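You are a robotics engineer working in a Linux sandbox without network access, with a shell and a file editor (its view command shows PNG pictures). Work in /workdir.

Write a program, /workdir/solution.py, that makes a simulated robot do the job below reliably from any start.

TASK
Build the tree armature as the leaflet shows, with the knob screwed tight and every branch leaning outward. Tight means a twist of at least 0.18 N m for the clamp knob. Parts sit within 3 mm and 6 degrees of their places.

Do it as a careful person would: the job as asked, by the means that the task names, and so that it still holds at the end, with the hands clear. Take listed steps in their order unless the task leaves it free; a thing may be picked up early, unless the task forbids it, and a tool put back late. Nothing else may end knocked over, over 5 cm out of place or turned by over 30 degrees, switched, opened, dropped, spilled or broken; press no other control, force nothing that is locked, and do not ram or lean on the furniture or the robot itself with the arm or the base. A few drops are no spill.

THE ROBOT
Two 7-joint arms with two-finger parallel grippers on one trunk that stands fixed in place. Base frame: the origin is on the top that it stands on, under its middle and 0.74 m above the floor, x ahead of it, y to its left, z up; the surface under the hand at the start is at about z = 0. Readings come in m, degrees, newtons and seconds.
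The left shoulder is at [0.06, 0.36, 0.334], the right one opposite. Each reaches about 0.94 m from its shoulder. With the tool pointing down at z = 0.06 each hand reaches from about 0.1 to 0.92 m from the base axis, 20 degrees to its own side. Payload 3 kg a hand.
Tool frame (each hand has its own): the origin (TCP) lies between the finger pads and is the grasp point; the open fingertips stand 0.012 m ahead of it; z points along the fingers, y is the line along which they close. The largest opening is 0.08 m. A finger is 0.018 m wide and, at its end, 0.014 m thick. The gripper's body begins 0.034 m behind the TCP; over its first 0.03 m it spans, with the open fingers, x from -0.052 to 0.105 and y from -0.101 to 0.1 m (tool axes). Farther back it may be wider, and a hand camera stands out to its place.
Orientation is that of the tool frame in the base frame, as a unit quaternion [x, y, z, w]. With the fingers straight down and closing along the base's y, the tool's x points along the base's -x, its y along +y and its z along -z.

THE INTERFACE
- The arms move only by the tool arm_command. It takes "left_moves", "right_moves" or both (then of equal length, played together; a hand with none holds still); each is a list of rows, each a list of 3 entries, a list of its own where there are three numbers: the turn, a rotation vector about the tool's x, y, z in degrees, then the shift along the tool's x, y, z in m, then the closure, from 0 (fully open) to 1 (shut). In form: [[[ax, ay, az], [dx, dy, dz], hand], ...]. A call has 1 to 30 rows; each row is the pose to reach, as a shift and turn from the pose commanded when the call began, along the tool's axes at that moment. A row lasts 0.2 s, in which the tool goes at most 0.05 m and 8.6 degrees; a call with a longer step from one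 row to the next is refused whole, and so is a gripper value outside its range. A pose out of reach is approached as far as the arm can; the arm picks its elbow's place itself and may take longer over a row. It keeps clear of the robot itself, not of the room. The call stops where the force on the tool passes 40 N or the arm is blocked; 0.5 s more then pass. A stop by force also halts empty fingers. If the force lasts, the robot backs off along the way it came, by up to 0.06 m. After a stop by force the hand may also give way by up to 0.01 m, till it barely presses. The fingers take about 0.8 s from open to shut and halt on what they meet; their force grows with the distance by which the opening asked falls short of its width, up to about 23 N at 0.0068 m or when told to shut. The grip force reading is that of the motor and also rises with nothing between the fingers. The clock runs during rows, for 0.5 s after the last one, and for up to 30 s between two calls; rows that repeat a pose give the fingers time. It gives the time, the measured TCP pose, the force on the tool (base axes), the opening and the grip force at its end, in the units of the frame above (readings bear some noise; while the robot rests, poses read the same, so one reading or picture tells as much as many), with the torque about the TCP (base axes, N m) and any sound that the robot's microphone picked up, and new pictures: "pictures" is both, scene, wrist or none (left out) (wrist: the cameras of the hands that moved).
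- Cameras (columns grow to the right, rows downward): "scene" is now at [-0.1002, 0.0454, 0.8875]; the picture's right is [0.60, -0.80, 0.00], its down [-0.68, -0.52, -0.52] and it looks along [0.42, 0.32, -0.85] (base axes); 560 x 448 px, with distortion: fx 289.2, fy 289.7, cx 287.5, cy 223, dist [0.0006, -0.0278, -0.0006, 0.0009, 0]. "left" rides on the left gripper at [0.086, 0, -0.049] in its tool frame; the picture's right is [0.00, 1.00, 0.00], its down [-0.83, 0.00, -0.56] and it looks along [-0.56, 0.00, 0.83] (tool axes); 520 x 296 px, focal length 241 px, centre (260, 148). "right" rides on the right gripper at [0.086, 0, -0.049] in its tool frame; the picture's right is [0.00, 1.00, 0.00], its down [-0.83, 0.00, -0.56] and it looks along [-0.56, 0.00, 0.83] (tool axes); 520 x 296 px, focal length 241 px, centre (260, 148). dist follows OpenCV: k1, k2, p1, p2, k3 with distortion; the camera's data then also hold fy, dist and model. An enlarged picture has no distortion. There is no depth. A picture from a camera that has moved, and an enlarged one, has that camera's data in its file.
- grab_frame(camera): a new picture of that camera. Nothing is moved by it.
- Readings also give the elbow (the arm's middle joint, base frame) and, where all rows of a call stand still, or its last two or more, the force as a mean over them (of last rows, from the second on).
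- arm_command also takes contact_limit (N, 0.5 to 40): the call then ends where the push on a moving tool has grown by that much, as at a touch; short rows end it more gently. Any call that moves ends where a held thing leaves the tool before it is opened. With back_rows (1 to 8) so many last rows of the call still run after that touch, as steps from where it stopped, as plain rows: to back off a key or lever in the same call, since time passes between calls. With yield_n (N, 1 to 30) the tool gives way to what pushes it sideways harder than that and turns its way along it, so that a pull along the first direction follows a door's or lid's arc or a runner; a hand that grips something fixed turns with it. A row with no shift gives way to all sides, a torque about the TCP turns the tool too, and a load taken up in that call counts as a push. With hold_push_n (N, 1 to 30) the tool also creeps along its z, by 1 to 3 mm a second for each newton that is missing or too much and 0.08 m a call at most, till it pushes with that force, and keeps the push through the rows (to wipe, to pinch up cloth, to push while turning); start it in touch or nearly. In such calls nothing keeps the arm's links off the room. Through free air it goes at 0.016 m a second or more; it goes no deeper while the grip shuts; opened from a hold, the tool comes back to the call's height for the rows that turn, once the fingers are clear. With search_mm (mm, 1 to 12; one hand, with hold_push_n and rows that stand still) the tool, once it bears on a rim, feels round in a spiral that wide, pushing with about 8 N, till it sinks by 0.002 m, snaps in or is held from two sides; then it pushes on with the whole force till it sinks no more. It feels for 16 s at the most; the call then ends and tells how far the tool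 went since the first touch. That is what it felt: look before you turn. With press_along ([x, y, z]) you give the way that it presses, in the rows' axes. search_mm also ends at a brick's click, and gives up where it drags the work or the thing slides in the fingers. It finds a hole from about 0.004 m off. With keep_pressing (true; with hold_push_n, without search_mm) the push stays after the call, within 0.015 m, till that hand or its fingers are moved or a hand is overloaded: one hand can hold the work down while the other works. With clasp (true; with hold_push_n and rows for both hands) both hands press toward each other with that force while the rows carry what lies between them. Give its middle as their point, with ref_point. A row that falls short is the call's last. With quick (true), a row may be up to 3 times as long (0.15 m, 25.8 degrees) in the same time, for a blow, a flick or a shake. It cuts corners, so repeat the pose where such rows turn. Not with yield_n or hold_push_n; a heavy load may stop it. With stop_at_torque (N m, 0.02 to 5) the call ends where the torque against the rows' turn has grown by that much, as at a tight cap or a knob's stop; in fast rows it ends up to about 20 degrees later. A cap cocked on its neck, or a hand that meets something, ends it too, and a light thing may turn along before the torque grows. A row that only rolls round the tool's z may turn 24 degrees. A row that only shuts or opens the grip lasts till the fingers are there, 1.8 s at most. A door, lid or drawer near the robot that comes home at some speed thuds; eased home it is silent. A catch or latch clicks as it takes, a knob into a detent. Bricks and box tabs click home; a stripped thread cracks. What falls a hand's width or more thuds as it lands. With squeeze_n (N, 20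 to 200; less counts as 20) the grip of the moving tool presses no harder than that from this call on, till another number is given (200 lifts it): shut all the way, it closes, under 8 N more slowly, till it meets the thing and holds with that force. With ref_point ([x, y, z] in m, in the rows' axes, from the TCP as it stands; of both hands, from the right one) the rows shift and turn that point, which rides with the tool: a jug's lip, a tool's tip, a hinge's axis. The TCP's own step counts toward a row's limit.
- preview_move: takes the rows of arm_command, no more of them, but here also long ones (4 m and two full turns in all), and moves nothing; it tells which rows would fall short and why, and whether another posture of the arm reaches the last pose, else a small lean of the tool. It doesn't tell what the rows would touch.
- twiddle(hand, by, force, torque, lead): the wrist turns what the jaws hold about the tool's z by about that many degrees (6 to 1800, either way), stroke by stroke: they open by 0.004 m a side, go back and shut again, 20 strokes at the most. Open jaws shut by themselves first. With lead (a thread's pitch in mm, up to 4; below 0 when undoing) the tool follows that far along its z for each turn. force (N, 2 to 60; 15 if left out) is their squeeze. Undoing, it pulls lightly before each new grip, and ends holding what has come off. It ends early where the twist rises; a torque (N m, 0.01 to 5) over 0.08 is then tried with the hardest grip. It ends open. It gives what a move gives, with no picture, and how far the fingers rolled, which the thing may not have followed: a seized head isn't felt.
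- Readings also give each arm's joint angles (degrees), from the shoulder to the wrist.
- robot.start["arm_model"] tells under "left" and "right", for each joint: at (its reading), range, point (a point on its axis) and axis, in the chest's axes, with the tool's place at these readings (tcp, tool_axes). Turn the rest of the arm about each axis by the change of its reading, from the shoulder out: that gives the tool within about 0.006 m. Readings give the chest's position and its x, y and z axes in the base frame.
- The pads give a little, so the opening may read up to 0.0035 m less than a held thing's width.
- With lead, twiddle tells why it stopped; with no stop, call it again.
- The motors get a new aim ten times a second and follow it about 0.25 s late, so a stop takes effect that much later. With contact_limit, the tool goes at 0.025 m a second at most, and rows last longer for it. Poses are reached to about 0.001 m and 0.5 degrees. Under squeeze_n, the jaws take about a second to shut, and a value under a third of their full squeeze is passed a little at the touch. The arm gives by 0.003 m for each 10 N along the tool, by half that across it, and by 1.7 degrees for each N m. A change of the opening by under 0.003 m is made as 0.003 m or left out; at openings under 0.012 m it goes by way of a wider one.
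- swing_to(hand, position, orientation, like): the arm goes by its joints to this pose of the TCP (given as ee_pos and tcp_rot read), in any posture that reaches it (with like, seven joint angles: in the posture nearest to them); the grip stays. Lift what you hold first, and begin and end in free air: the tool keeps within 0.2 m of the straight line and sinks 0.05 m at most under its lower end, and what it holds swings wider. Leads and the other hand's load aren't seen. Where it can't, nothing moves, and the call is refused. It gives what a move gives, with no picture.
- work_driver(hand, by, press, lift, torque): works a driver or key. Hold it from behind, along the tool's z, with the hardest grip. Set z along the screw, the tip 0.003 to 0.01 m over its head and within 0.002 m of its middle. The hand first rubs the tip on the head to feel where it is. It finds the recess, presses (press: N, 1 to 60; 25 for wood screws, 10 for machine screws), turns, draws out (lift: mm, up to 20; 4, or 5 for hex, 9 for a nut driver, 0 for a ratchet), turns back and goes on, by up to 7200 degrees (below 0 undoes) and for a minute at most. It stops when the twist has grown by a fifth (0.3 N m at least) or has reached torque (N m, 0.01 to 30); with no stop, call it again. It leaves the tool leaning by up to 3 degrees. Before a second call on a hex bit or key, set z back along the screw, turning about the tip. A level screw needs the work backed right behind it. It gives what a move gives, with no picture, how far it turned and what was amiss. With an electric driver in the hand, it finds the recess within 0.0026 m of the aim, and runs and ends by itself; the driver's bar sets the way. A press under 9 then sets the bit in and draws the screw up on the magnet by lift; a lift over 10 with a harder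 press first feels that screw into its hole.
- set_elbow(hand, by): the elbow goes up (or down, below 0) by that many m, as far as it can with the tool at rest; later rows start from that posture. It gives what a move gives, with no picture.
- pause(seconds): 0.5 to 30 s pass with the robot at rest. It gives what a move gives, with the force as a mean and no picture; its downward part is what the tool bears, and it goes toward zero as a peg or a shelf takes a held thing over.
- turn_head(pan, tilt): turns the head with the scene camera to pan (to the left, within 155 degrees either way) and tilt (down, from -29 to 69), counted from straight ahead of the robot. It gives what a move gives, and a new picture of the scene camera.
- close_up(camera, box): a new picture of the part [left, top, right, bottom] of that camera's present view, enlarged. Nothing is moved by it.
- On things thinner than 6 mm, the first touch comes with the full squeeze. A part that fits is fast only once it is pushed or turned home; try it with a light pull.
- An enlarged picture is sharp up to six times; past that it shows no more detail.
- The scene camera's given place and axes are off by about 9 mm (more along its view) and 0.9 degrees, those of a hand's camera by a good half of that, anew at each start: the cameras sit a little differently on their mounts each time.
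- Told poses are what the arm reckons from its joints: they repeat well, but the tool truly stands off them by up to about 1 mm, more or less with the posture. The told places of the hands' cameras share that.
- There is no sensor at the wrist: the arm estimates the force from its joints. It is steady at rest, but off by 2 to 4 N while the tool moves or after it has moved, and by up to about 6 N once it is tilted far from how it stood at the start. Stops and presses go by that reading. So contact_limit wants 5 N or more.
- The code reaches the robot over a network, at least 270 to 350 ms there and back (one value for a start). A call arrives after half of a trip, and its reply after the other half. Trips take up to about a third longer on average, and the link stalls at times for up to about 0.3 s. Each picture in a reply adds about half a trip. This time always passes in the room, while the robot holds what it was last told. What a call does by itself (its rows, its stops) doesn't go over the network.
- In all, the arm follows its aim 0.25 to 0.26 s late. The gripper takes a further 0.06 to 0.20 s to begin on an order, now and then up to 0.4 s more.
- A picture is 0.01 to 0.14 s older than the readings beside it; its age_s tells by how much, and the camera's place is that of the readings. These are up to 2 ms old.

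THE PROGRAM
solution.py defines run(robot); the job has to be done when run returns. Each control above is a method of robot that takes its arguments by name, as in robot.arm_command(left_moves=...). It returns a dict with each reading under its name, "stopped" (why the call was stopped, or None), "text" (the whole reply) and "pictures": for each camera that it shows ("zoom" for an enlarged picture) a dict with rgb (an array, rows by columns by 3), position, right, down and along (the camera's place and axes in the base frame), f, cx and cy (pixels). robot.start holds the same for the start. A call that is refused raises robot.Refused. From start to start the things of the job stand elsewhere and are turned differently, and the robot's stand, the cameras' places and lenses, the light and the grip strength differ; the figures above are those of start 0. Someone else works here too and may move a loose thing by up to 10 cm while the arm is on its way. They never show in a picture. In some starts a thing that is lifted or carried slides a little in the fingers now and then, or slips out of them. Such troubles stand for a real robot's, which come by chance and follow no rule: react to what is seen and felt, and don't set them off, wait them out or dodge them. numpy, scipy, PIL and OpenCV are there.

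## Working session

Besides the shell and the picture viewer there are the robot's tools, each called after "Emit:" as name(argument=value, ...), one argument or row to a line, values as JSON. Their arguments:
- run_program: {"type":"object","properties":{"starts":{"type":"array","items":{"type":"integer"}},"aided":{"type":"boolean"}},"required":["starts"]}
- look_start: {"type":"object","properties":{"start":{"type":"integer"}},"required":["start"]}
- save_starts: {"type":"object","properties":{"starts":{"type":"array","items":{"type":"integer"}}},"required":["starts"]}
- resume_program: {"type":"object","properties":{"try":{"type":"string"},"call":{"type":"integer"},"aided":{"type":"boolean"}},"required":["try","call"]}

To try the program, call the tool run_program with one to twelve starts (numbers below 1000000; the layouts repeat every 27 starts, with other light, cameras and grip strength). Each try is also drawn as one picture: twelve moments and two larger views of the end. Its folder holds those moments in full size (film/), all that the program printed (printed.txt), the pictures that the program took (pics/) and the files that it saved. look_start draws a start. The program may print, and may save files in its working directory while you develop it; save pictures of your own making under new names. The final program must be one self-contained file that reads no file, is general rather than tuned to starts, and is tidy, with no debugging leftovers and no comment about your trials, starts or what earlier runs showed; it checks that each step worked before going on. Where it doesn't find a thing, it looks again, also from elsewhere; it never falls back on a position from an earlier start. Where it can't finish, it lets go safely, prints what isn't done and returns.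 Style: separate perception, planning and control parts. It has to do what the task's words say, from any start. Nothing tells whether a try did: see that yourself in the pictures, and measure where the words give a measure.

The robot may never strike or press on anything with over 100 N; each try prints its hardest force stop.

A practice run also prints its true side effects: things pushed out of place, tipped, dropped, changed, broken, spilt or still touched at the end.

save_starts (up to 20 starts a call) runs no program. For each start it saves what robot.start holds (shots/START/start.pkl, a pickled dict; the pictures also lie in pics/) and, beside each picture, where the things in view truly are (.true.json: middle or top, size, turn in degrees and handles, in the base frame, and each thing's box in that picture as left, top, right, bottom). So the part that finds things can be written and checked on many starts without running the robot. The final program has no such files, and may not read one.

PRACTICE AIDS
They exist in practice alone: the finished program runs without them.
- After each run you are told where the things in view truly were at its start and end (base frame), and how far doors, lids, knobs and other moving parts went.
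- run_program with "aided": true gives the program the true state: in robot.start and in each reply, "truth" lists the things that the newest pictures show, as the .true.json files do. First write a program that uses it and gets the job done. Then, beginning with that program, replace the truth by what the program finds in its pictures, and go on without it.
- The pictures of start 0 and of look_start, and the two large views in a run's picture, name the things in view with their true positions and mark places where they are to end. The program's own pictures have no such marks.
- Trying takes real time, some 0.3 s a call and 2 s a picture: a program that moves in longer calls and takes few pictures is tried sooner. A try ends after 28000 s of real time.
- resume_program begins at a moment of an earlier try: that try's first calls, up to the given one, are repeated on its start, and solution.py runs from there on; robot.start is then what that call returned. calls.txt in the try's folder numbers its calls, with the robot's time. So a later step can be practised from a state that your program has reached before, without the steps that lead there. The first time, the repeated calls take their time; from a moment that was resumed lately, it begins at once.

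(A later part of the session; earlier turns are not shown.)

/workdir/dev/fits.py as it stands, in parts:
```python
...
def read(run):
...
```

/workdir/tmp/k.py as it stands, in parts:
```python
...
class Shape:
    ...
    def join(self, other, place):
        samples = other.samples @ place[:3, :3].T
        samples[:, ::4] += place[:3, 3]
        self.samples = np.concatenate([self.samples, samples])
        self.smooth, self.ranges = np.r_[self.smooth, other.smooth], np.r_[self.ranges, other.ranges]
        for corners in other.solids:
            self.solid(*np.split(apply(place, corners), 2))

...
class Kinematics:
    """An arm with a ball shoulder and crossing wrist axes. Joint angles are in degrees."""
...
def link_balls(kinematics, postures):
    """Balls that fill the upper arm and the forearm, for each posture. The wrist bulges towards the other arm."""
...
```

```bash
cd /workdir/dev; cat > tilts.py <<'E'
from fits import *
for s in sys.argv[2:]:
    C,F=read(f'{sys.argv[1]}_start{s}'); out={}
    for n,kw,r in C:
        if isinstance(r,dict):
            for t in r.get('truth') or []:
                if 'hub' in t['name'] and t.get('middle',t.get('centre'))[2]<0.16:
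                    L=out.setdefault(t['name'][:4],[]); v=(round(t.get('tilt',0)/90)*90)
                    if not L or L[-1]!=v: L.append(v)
    print(s,out)
E
python3 tilts.py 029 224 225 226 227 228 229 230 231; cat > hubtr.sh <<'E'
#!/bin/bash
grep -E "FLIP|SET DOWN.*hub|REACH.*hub|INSERT.*hub|RECOVER.*hub.*lean|TROUBLE|FAILED|STOPPED|NOWAY" /workdir/runs/$1/trace.txt | sed "s/\['[0-9].*//; s/cost.*//; s/(([0-9].*tilt/tilt/; s/-way hub//g; s/^\([0-9]*\) [0-9]*s/\1/; s/ yaw.*//; s/SET DOWN/DOWN/" | cut -c1-75 | head -${2:-40} | tr '\n' ';'; echo
E
chmod +x hubtr.sh; for s in 224 225 226 227 228 229 230 231; do echo == $s; ./hubtr.sh 029_start$s 36; done
```

```text
224 {'four': [0, 90, 0], 'two-': [0]}
225 {'four': [0, 90, 180, 90], 'two-': [0]}
226 {'four': [0, 90, 0], 'two-': [0, 90, 0]}
227 {'four': [0, 90, 180, 90, 0], 'two-': [0, 90, 0]}
228 {'four': [0, 90, 0], 'two-': [0, 90, 0]}
229 {'four': [0], 'two-': [0, 90, 0]}
230 {'four': [0, 90, 180, 90, 0], 'two-': [0]}
231 {'four': [0, 90, 180, 90, 0], 'two-': [0]}
== 224
43 INJECTED FLIP two;52 TROUBLE take the grip missed the large ring;77 REACH four left tilt 15;86 DOWN four [260. 640.  10.];140 STOPPED arm_command stopped in row 4 (left hand): the held thing left t;140 TROUBLE order the large ring has slipped out of the left hand;230 INJECTED FLIP four;242 REACH four left tilt 15;258 DOWN four [260.  640.   43.1];266 REACH four left tilt 60;277 NOWAY left 13.017897031400523 [262.1 629.3  51.3];280 NOWAY left 43.01789703140052 [262.1 629.3  51.3];283 NOWAY left 73.01789703140051 [262.1 629.3  51.3];286 NOWAY left 103.01789703140052 [262.1 629.3  51.3];286 TROUBLE set_down there is no way for the four to its place;295 INSERT four True tilt 31 [ 0.1 -0.1 -0.1  0.2 -0.1 -0.1];330 REACH two left tilt 0;342 INSERT two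 True tilt 1 [-0.   0.1 -0.2 -0.2  0.  -0.1];
== 225
160 INJECTED FLIP four;172 REACH four left tilt 15;188 DOWN four [260.   60.   43.1];200 REACH four right tilt 60;210 DOWN four [260.   60.   43.1];218 REACH four right tilt 38;235 DOWN four [260.  60.  10.];235 FLIP DONE;252 RECOVER four 3 [259.5  60.   11.5] lean 180 ;264 REACH four left tilt 15;280 DOWN four [260.   60.   43.1];292 REACH four right tilt 38;302 TROUBLE glide the right hand did not get through: out of reach;303 TROUBLE glide the right hand did not get through: out of reach;305 TROUBLE glide the right hand did not get through: out of reach;307 TROUBLE glide the right hand did not get through: out of reach;309 TROUBLE glide the right hand did not get through: out of reach;311 TROUBLE glide the right hand did not get through: out of reach;313 TROUBLE glide the right hand did not get through: out of reach;317 TROUBLE glide the right hand did not get through: out of reach;322 TROUBLE glide the right hand did not get through: out of reach;327 TROUBLE glide the right hand did not get through: out of reach;332 TROUBLE glide the right hand did not get through: out of reach;337 TROUBLE glide the right hand did not get through: out of reach;342 TROUBLE glide the right hand did not get through: out of reach;347 TROUBLE glide the right hand did not get through: out of reach;
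== 226
51 REACH four left tilt 15;60 DOWN four [240. 640.  10.];177 INJECTED FLIP four;189 REACH four left tilt 15;205 DOWN four [240.  640.   43.1];219 REACH four left tilt 38;230 NOWAY left 16.189636972492764 [238.9 629.6  51.1];233 NOWAY left 46.18963697249276 [238.9 629.6  51.1];236 NOWAY left 76.18963697249276 [238.9 629.6  51.1];239 NOWAY left 106.18963697249276 [238.9 629.6  51.1];239 TROUBLE set_down there is no way for the four to its place;248 INSERT four True tilt 52 [-0.2 -0.4 -0.1 -0.1 -0.1 -0.1];276 INJECTED FLIP two;284 REACH two left tilt 15;293 DOWN two [200.  60.  10.];301 REACH two left tilt 52;310 DOWN two False;325 RECOVER two 3 [261.2 622.6  12.5] lean 88 ;325 FLIP DONE;354 TROUBLE make_room the two is out of reach;375 RECOVER two 4 [260.9 622.6  13. ] lean 88 ;387 TROUBLE make_room the two is out of reach;403 RECOVER two 3 [260.8 622.6  13.1] lean 179 ;409   fit  two 0.50/225 [ 0.1  0.2 -2.4 -0.3  0.   0.1] at [260.8 622.2  22;429 RECOVER two 4 [260.8 622.3  11.8] lean 87 ;437 REACH two left tilt 15;444 DOWN two False;459 RECOVER two 3 [246.3 613.   10.2] lean 1 ;467 REACH two left tilt 15;478 INSERT two True tilt 15 [-0.1 -0.   0.2  0.1 -0.   0.2];
== 227
43 INJECTED FLIP four;51 REACH four left tilt 15;67 DOWN four [380.   80.   43.1];79 REACH four right tilt 60;95 DOWN four [380.  80.  10.];95 FLIP HIDDEN;95 FLIP DONE;107 REACH four left tilt 15;116 DOWN four [280. 640.  10.];245 REACH four left tilt 15;256 INSERT four True tilt 15 [-0.5  0.2  0.1  0.1  0.  -0.2];275 RECOVER four 3 [371.8 144.8 107.8] lean 180 ;289 REACH four left tilt 51;299 DOWN four [380.  320.   43.1];305 REACH four left tilt 38;323 DOWN four [280.  640.   43.1];328 STOPPED arm_command stopped in row 10 (left hand): the arm was blocked;;328 TROUBLE glide the left hand did not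 get through: stopped in row 10 (lef;337 REACH four left tilt 38;348 INSERT four True tilt 52 [-0.4  0.1  0.3  0.1 -0.1 -0. ];377 INJECTED FLIP two;398 REACH two left tilt 30;408 DOWN two False;423 RECOVER two 3 [280.  623.2  13. ] lean 90 ;423 FLIP DONE;432 NOWAY left 10.096828471409397 [279.7 623.3  19. ];463 TROUBLE make_room the two is out of reach;479 RECOVER two 3 [279.9 623.4  12.7] lean 179 ;487 REACH two left tilt 30;497 DOWN two False;512 RECOVER two 3 [282.4 629.2  10. ] lean 0 ;520 REACH two left tilt 0;531 INSERT two True tilt 0 [-0.4 -0.1  0.4 -0.2  0.   0.1];
== 228
43 INJECTED FLIP four;55 REACH four right tilt 15;70 TROUBLE glide the right hand did not get through: out of reach;71 INJECTED FLIP two;83 REACH two left tilt 0;92 DOWN two [380. 180.  10.];106 REACH two left tilt 52;115 DOWN two False;130 RECOVER two 3 [381.7 184.4  11.6] lean 90 ;130 FLIP DONE;161 REACH two left tilt 0;170 DOWN two [260. 720.  13.];291 REACH four left tilt 38;301 DOWN four [400.  380.   43.1];309 REACH four left tilt 60;320 INSERT four True tilt 31 [-0.1 -0.4  0.3 -0.1 -0.1  0. ];355 REACH two left tilt 42;366 INSERT two True tilt 48 [ 0.5  0.  -0.1  0.1  0.  -0.3];
== 229
43 INJECTED FLIP four;51 REACH four left tilt 15;52 TROUBLE take the grip missed the four;69 RECOVER four 3 [406.9  16.7  10. ] lean 0 ;195 REACH four right tilt 0;206 INSERT four True tilt 0 [ 0.1 -0.4 -0.6  0.1  0.1 -0.1];238 INJECTED FLIP two;246 REACH two left tilt 52;255 DOWN two False;270 RECOVER two 3 [383.4  -5.6  11.3] lean 90 ;270 FLIP DONE;284 REACH two left tilt 42;295 INSERT two True tilt 49 [-0.   0.2 -0.  -0.  -0.2 -0.3];
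== 230
43 INJECTED FLIP four;51 REACH four left tilt 15;67 DOWN four [380.   80.   43.1];80 REACH four right tilt 38;90 DOWN four [380.  80.  10.];90 FLIP DONE;109 RECOVER four 3 [381.6  80.8  10. ] lean 180 ;109 INJECTED FLIP two;121 REACH four right tilt 15;128 DOWN four [380.  80.  10.];134 REACH four right tilt 15;141 DOWN four [380.  80.  10.];147 REACH four right tilt 15;154 DOWN four [380.  80.  10.];160 REACH four right tilt 15;167 DOWN four [380.  80.  10.];173 REACH four right tilt 15;180 DOWN four [380.  80.  10.];186 REACH four right tilt 15;193 DOWN four [380.  80.  10.];199 REACH four right tilt 15;206 DOWN four [380.  80.  10.];212 REACH four right tilt 15;219 DOWN four [380.  80.  10.];219 TROUBLE reach the two is not seen clearly;232 REACH four left tilt 0;241 DOWN four [520. 600.  10.];298 TROUBLE take the grip missed the large ring;405 REACH four left tilt 15;421 DOWN four [180.   40.   43.1];429 REACH four left tilt 60;446 DOWN four [200.  660.   43.1];460 REACH four left tilt 60;477 INSERT four True tilt 31 [0.3 0.9 0.3 0.  0.1 0.1];516 REACH two right tilt 0;527 INSERT two True tilt 1 [ 0.5 -0.2 -0.5 -0.   0.   0.2];
== 231
51 REACH four left tilt 15;60 DOWN four [280. 620.  10.];177 INJECTED FLIP four;189 REACH four left tilt 52;205 DOWN four [280.  620.   43.1];211 REACH four left tilt 38;221 DOWN four [280.  620.   43.1];235 REACH four left tilt 60;250 DOWN four [280. 620.  10.];250 FLIP HIDDEN;250 FLIP DONE;258 REACH four left tilt 0;269 INSERT four True tilt 0 [ 0.3  0.2 -0.3 -0.2  0.  -0.1];288 RECOVER four 3 [378.8 122.4 105.8] lean 180 ;302 REACH four left tilt 51;312 DOWN four [180.   40.   43.1];318 REACH four left tilt 38;328 DOWN four [280.  620.   43.1];342 REACH four left tilt 60;359 INSERT four True tilt 29 [-0.   0.3 -0.6 -0.2  0.  -0.3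];387 INJECTED FLIP two;387 TROUBLE make_room the two is out of reach;403 RECOVER two 3 [352.2 -72.2  10. ] lean 0 ;411 REACH two left tilt 0;422 INSERT two True tilt 1 [-0.3  0.   0.1 -0.3  0.2  0.2];
```

```bash
cd /workdir/dev; python3 - <<'E'
from fits import *
for run,side,ns in (('029_start225','right',[292,294,296,297,298,299,300,301,302,303,305,317]),('029_start227','left',[321,322,323,324,325,326,327,328,329]),('029_start228','right',[66,67,68,69,70,71])):
    C,F=read(run); print(run)
    for n in ns:
        name,kw,r=C[n]
        if not isinstance(r,dict) or side+'_ee_pos' not in r: print(n,name,str(r if not isinstance(r,dict) else r['text'])[:110]); continue
        R=Rotation.from_quat(r[side+'_tcp_rot']).as_matrix(); mv=kw.get(side+'_moves')
        print(n,name[:5],np.array(r[side+'_ee_pos'])*1000,'z',(R[:,2]*10).round().astype(int),np.array(r[side+'_joint angles']).round().astype(int),mv and (np.array(mv[-1][1])*1000).round(),(r.get('stopped') or '')[:50], [l[:140] for l in r['text'].split('\n') if ':' not in l[:24]][:1])
st=C[0][2]
print([j['range'] for j in st['arm_model']['right']['joints']] if 'joints' in st['arm_model']['right'] else st['arm_model']['right'].keys())
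E
cat ../src/d1_kinematics.py
```

```text
029_start225
292 arm_c [274.1  55.6  42.7] z [-6  2 -8] [  70   29  -17  130   59   55 -155] [-0.  0. 80.]  ["right joints allow a turn about the tool's z of: [280.0, -60.0]"]
294 arm_c [273.8  55.4 122.7] z [-6  2 -8] [  70   16  -18  133   51   58 -146] [-49.  -0. -63.]  ["right joints allow a turn about the tool's z of: [270.0, -60.0]"]
296 swing [254.2  72.5 348.8] z [-1 -6 -8] [  32   14   42  101  -15  107 -187] None  []
297 preview_move every row is in reach
298 arm_c [254.   72.6 123.7] z [ 3 -6 -8] [  36   30   41  119  -41   78 -194] [139.  -0. 177.]  ["right joints allow a turn about the tool's z of: [320.0, -20.0]"]
299 arm_c [253.9  72.9  43.4] z [ 3 -6 -8] [  39   40   36  116  -48   74 -188] [51. -0. 64.]  ["right joints allow a turn about the tool's z of: [340.0, -30.0]"]
300 arm_c [253.7  73.   42.2] z [ 3 -6 -8] [  39   40   36  116  -48   74 -188] [ 0.  0. -0.]  ["right joints allow a turn about the tool's z of: [340.0, -30.0]"]
301 arm_c [246.  88.  64.] z [ 3 -6 -8] [  40   39   38  114  -46   77 -189] [  0.   0. -28.]  ["right joints allow a turn about the tool's z of: [340.0, -20.0]"]
302 arm_c [246.5  88.1 100.9] z [ 3 -6 -8] [  38   35   40  116  -43   79 -191] [-49.   0. -63.]  ['right hand out of reach, approached as far as the arm can: row 2 (row 2: the arm would meet the other arm; short by 0.017 m and 0.0 degrees)']
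303 arm_c [246.3  88.1 100.9] z [ 3 -6 -8] [  38   35   40  115  -43   79 -191] [-49.  -0. -63.]  ['right hand out of reach, approached as far as the arm can: row 1 (row 1: the arm would meet the other arm; short by 0.027 m and 0.0 degrees)']
305 arm_c [246.3  88.1 100.9] z [ 3 -6 -8] [  38   35   40  115  -43   79 -191] [-147.   -1. -187.]  ['right hand out of reach, approached as far as the arm can: row 1 (row 1: the arm would meet the other arm; short by 0.034 m and 5.0 degrees)']
317 arm_c [246.3  88.1 100.9] z [ 3 -6 -8] [  38   35   40  115  -43   79 -191] [-147.   -1. -187.]  ['right hand out of reach, approached as far as the arm can: row 1 (row 1: the arm would meet the other arm; short by 0.034 m and 5.0 degrees)']
029_start227
321 arm_c [281.  627.   44.1] z [-1  6 -8] [-119  -72  127  156  119   21   -2] [-0.  0.  0.]  ["left joints allow a turn about the tool's z of: [220.0, -190.0]"]
322 arm_c [283.3 609.2  63.7] z [-1  6 -8] [-116  -66  125  160  113   17    3] [  0.   0. -28.]  ["left joints allow a turn about the tool's z of: [230.0, -190.0]"]
323 arm_c [283.5 609.  143.8] z [-1  6 -8] [-104  -54  106  170   84   15   18] [-49.   0. -63.]  ["left joints allow a turn about the tool's z of: [240.0, -100.0]"]
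324 arm_c [283.2 608.9 339. ] z [-1  6 -8] [-89 -82  59 168  44  53  22] [-120.    0. -154.]  ["left joints allow a turn about the tool's z of: [300.0, -100.0]"]
325 set_e [283.2 609.1 338.7] z [-1  6 -8] [-40 -52   5 168 -39  49  82] None  ['left hand out of reach, approached as far as the arm can: row 1']
326 swing [271.1 719.9 328.5] z [ 1 -9 -5] [-69  12  -3 108  24 116  23] None  []
327 preview_move every row is in reach
328 arm_c [271.6 719.3  84.8] z [ 1 -9 -5] [-68  36  -2 112  23  90  12] [-213.    0.  123.] stopped in row 10 (left hand): the arm was blocked ["left joints allow a turn about the tool's z of: [280.0, -140.0]"]
329 arm_c [271.7 718.4 164.7] z [ 1 -9 -5] [-68  26  -3 114  23  98  15] [ 70.   0. -39.]  ["left joints allow a turn about the tool's z of: [280.0, -110.0]"]
029_start228
66 preview_move every row is in reach
67 arm_c [340.8  89.8 122.6] z [ -1 -10  -3] [ 54  66  22  60 -36 133 -11] [-217.    1.   59.]  ["right joints allow a turn about the tool's z of: [180.0, -210.0]"]
68 arm_c [340.6  90.1  44. ] z [ -1 -10  -3] [ 57  76  20  51 -37 130 -11] [-79.   0.  21.] stopped in row 18 (right hand): the force on the t ["right joints allow a turn about the tool's z of: [140.0, -200.0]"]
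69 arm_c [340.6  90.1  44. ] z [ -1 -10  -3] [ 57  76  20  51 -37 130 -11] [0. 0. 0.]  ["right joints allow a turn about the tool's z of: [140.0, -200.0]"]
70 arm_c [342.3 112.   49.9] z [ -1 -10  -3] [ 64  89  16  26 -39 139 -21] [  0.   0. -28.]  ['right hand out of reach, approached as far as the arm can: row 1 (row 1: the arm is stretched; short by 0.005 m and 0.0 degrees)']
71 arm_c [342.6 112.1 130.1] z [ -1 -10  -3] [ 62  70  13  47 -33 136 -17] [ 77.  -0. -21.]  ["right joints allow a turn about the tool's z of: [170.0, -200.0]"]
dict_keys(['at', 'range', 'point', 'axis', 'slides', 'tcp', 'tool_axes'])

# ------------------------------------------------------------------ planning

def angle_about(axis, u, v):
    """The angle that turns u towards v about the axis."""
    return np.arctan2(np.cross(u, v) @ axis, (u * v).sum(-1) - (u @ axis) * (v @ axis))


def two_angles(a, b, u, v, branch):
    """Angles about a and b such that turning u about b, then about a, gives v."""
    ab, normal = a @ b, np.cross(a, b)
    middle = (((v @ a) - ab * (u @ b))[:, None] * a + ((u @ b) - ab * (v @ a))[:, None] * b) / (1 - ab ** 2)
    with np.errstate(invalid='ignore'):
        middle += (branch * np.sqrt((u * u).sum(-1) - (middle * middle).sum(-1)))[:, None] * unit(normal)
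    return angle_about(a, middle, v), angle_about(b, u, middle)


def rotate(rotations, vectors):
    return (rotations @ vectors[..., None])[..., 0]


class Kinematics:
    """An arm with a ball shoulder and crossing wrist axes. Joint angles are in degrees."""

    def __init__(self, start, side):
        model = start['arm_model'][side]
        chest = frame(1000 * np.array(start['chest position']), np.array(start['chest axes']).T)
        axes = Rotation.from_matrix(np.array(model['tool_axes']).T).as_matrix()
        self.rest = np.array(model['at'], float)
        self.low, self.high = np.array(model['range'], float).T
        self.points = apply(chest, 1000 * np.array(model['point']))
        self.axes = unit(np.array(model['axis']) @ chest[:3, :3].T)
        self.tool = chest @ frame(1000 * np.array(model['tcp']), axes)
        self.shoulder = self.points[0]

    def forward(self, postures):
        """Joint points (n, 7, 3), joint axes (n, 7, 3) and tool poses (n, 4, 4) of several postures."""
        angles = np.radians(np.atleast_2d(postures) - self.rest)
        poses = np.tile(np.eye(4), (len(angles), 1, 1))
        joints, axes = [], []
        for axis, point, angle in zip(self.axes, self.points, angles.T):
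            joints.append(poses[:, :3, :3] @ point + poses[:, :3, 3])
            axes.append(poses[:, :3, :3] @ axis)
            poses[:, :3, :3] = poses[:, :3, :3] @ spin(axis, angle)
            poses[:, :3, 3] = joints[-1] - poses[:, :3, :3] @ point
        return np.stack(joints, 1), np.stack(axes, 1), poses @ self.tool

    def postures(self, goal):
        """All postures that reach a tool pose, swept over the angle of the last joint."""
        a, (shoulder, _, _, elbow, wrist, _, flange) = self.axes, self.points
        rolls = np.radians(np.arange(self.low[6], self.high[6], 2.0) - self.rest[6])
        q7, wrist_side, shoulder_side = (g.ravel() for g in np.meshgrid(rolls, (1, -1), (1, -1)))
        change = goal @ inverse(self.tool)
        whole = change[:3, :3] @ spin(a[6], -q7)
        reach = apply(change, flange) + whole @ (wrist - flange) - shoulder
        fore, upper = wrist - elbow, shoulder - elbow
        lengths = np.linalg.norm(fore), np.linalg.norm(upper)
        with np.errstate(invalid='ignore'):
            bend = np.arccos((fore @ fore + upper @ upper - (reach * reach).sum(-1)) / (2 * np.prod(lengths)))
        folded = angle_about(a[3], fore, upper)
        q4 = folded - np.sign(folded) * bend
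        back = rotate(whole.transpose(0, 2, 1), -reach)
        q5, q6 = two_angles(a[4], a[5], back, spin(a[3], -q4) @ upper - fore, wrist_side)
        ball = whole @ (spin(a[3], q4) @ spin(a[4], q5) @ spin(a[5], q6)).transpose(0, 2, 1)
        q1, q2 = two_angles(a[0], a[1], np.tile(a[2], (len(q7), 1)), ball @ a[2], shoulder_side)
        last = (spin(a[0], q1) @ spin(a[1], q2)).transpose(0, 2, 1) @ ball
        q3 = angle_about(a[2], a[1], last @ a[1])
        found = np.degrees(np.c_[q1, q2, q3, q4, q5, q6, q7]) + self.rest
        found = (found - self.low) % 360 + self.low
        return found[((found > self.low + 2) & (found < self.high - 2)).all(1)]

    def strain(self, postures):
        """How awkward postures are: near a joint's limit, twisted, or with the arm or the wrist straight."""
        margin = np.minimum(postures - self.low, self.high - postures)
        margin[:, 3] = np.minimum(2 * margin[:, 3], postures[:, 3] - 30)
        twist = (postures[:, 2] / 60) ** 2 + (postures[:, 2] / 80) ** 8 + (postures[:, 4] / 70) ** 2
        straight = np.maximum(1 - np.abs(postures[:, 5]) / 20, 0)
        return 2 * np.maximum(24 / np.maximum(margin, 0.5) - 1, 0).sum(1) + twist + straight

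    def roll_axis(self, tool):
        """The axis of the last joint, with the tool in this pose."""
        return (tool @ inverse(self.tool))[:3, :3] @ self.axes[6]
```

```bash
cd /workdir/dev; python3 - <<'E'
from fits import *
C,F=read('029_start227'); print('\n'.join(l[:200] for l in C[328][2]['text'].split('\n') if not l.startswith(('right','truth','chest'))) [:900]); print(C[328][1]['left_moves'][-1], len(C[328][1]['left_moves']),C[326][2]['clock'],C[328][2]['clock'])
K=Kinematics(C[0][2],'left'); q=np.array(C[328][2]['left_joint angles']); print(link_balls(K,q)[0].round())
print([ (t['name'],t.get('middle',t.get('centre'))) for t in C[328][2]['truth'] if 'hub' in t['name']])
E
ls ../runs/029_start227/film
```

```text
clock: 648.7
left_ee_pos: [0.2716, 0.7193, 0.0848]
left_tcp_rot: [0.641, -0.578, 0.374, 0.338]
left_contact_force: [-1.5, 0.0, 1.1]
left_mean force: [-0.55, -0.27, -2.57]
left_wrist_torque: [-0.17, -0.12, 0.25]
left_grip_width: 0.0547
left_gripper_force: 0.0
left_joint angles: [-68.3, 35.7, -2.1, 112.1, 23.0, 90.5, 12.5]
left_elbow: [0.1502, 0.5949, 0.5419]
left joints allow a turn about the tool's z of: [280.0, -140.0]
the left wrist leant on something, up to 23 N
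head pan, tilt: [19.7, 60.9]
stops so far: 1
stopped in row 10 (left hand): the arm was blocked; the commanded pose is now the measured one
[[-8.796943801418878e-16, 1.1641638115411706e-15, 2.245305907205912e-16], [-0.21284778479137267, 5.684341886080802e-17, 0.12288772584571472], 0.3162499999999999] 10 645.7 648.7
[[ 94. 446. 463.  70.]
 [118. 506. 552.  75.]
 [ 99. 613. 544.  68.]
 [202. 576. 542.  68.]
 [239. 855. 262.  70.]
 [210. 767. 408.  70.]
 [197. 728. 473.  70.]
 [185. 689. 538.  70.]
 [315. 854. 277.  60.]
 [298. 825. 324.  60.]
 [264. 796. 368.  60.]]
[('four-way hub', [0.279, 0.641, 0.043]), ('two-way hub', [0.379, -0.078, 0.01])]
00_0s.png
01_39s.png
02_88s.png
03_142s.png
04_202s.png
05_282s.png
06_395s.png
07_543s.png
08_709s.png
09_897s.png
10_1054s.png
11_1186s.png
```

View /workdir/runs/029_start227/film.png

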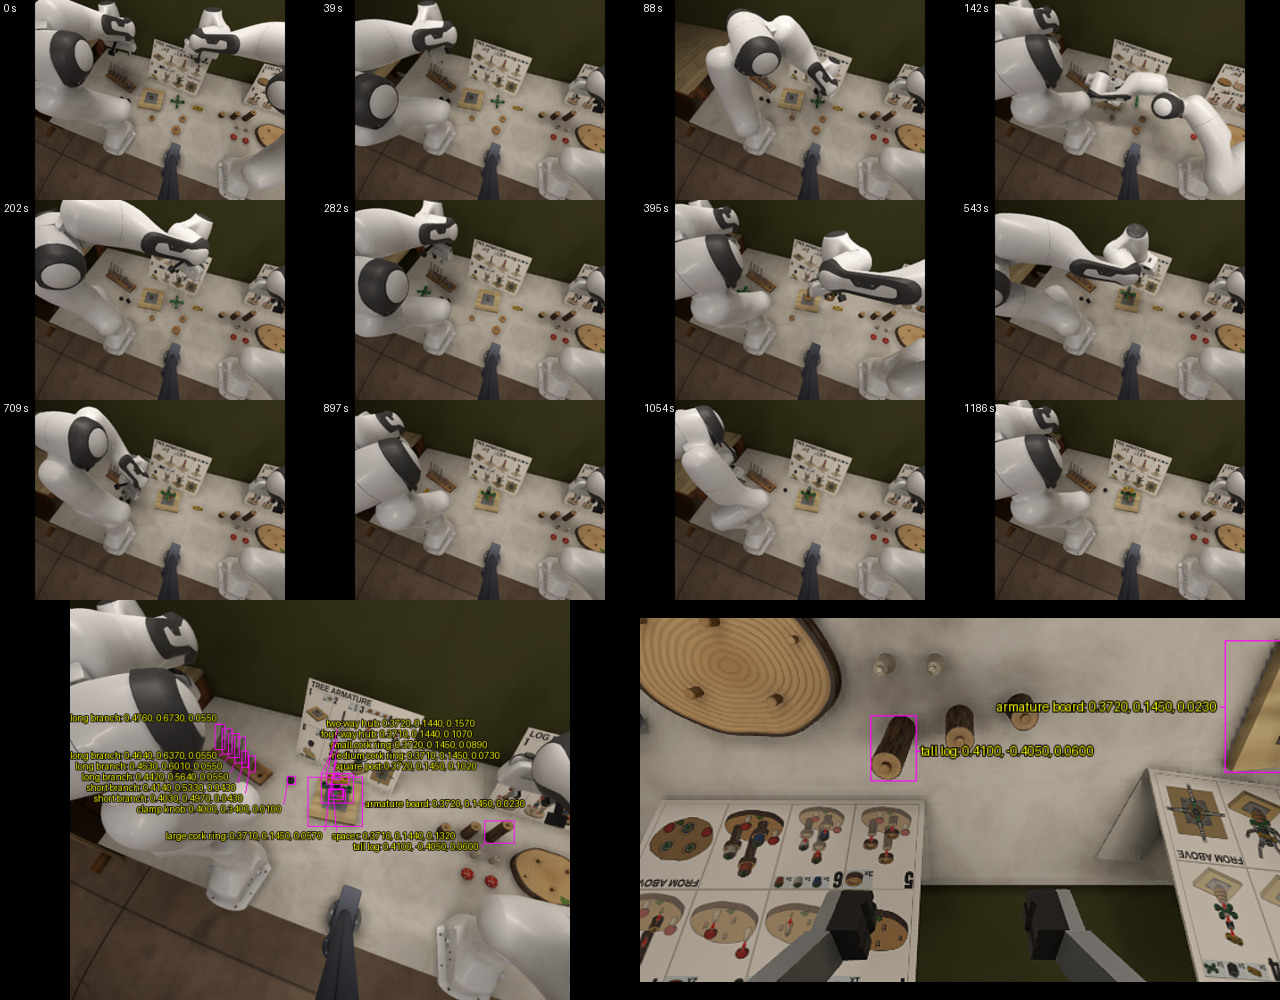

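```bash
cd /workdir; ls; wc -l src/*; cat dev/mk.sh; cat dev/ed.py
```

```text
dev
pics
runs
shots
solution.py
src
start0
tmp
    90 src/a_geometry.py
   372 src/b_models.py
   194 src/c2_scene.py
   495 src/c_perception.py
    82 src/d1_kinematics.py
   445 src/d2_planner.py
   152 src/e_control.py
   384 src/f_job.py
  2214 total
#!/bin/bash
cd /workdir
cat src/a_geometry.py src/b_models.py src/c_perception.py src/c2_scene.py src/d1_kinematics.py src/d2_planner.py $(ls src/e_*.py src/f_*.py 2>/dev/null) > tmp/k.py
if [ "$1" = dev ]; then cat tmp/k.py dev/logwrap.py > solution.py; fi
if [ "$1" = final ]; then cp tmp/k.py solution.py; fi
def sub(p,a,b):
    p='/workdir/src/'+p+'.py'; s=open(p).read(); assert s.count(a)==1,(p,a,s.count(a)); open(p,'w').write(s.replace(a,b))
def between(p,a,z,b):
    p='/workdir/src/'+p+'.py'; s=open(p).read(); assert s.count(a)==1,(p,a,s.count(a)); i=s.index(a); j=s.index(z,i+1) if z else len(s); open(p,'w').write(s[:i]+b+s[j:])
```

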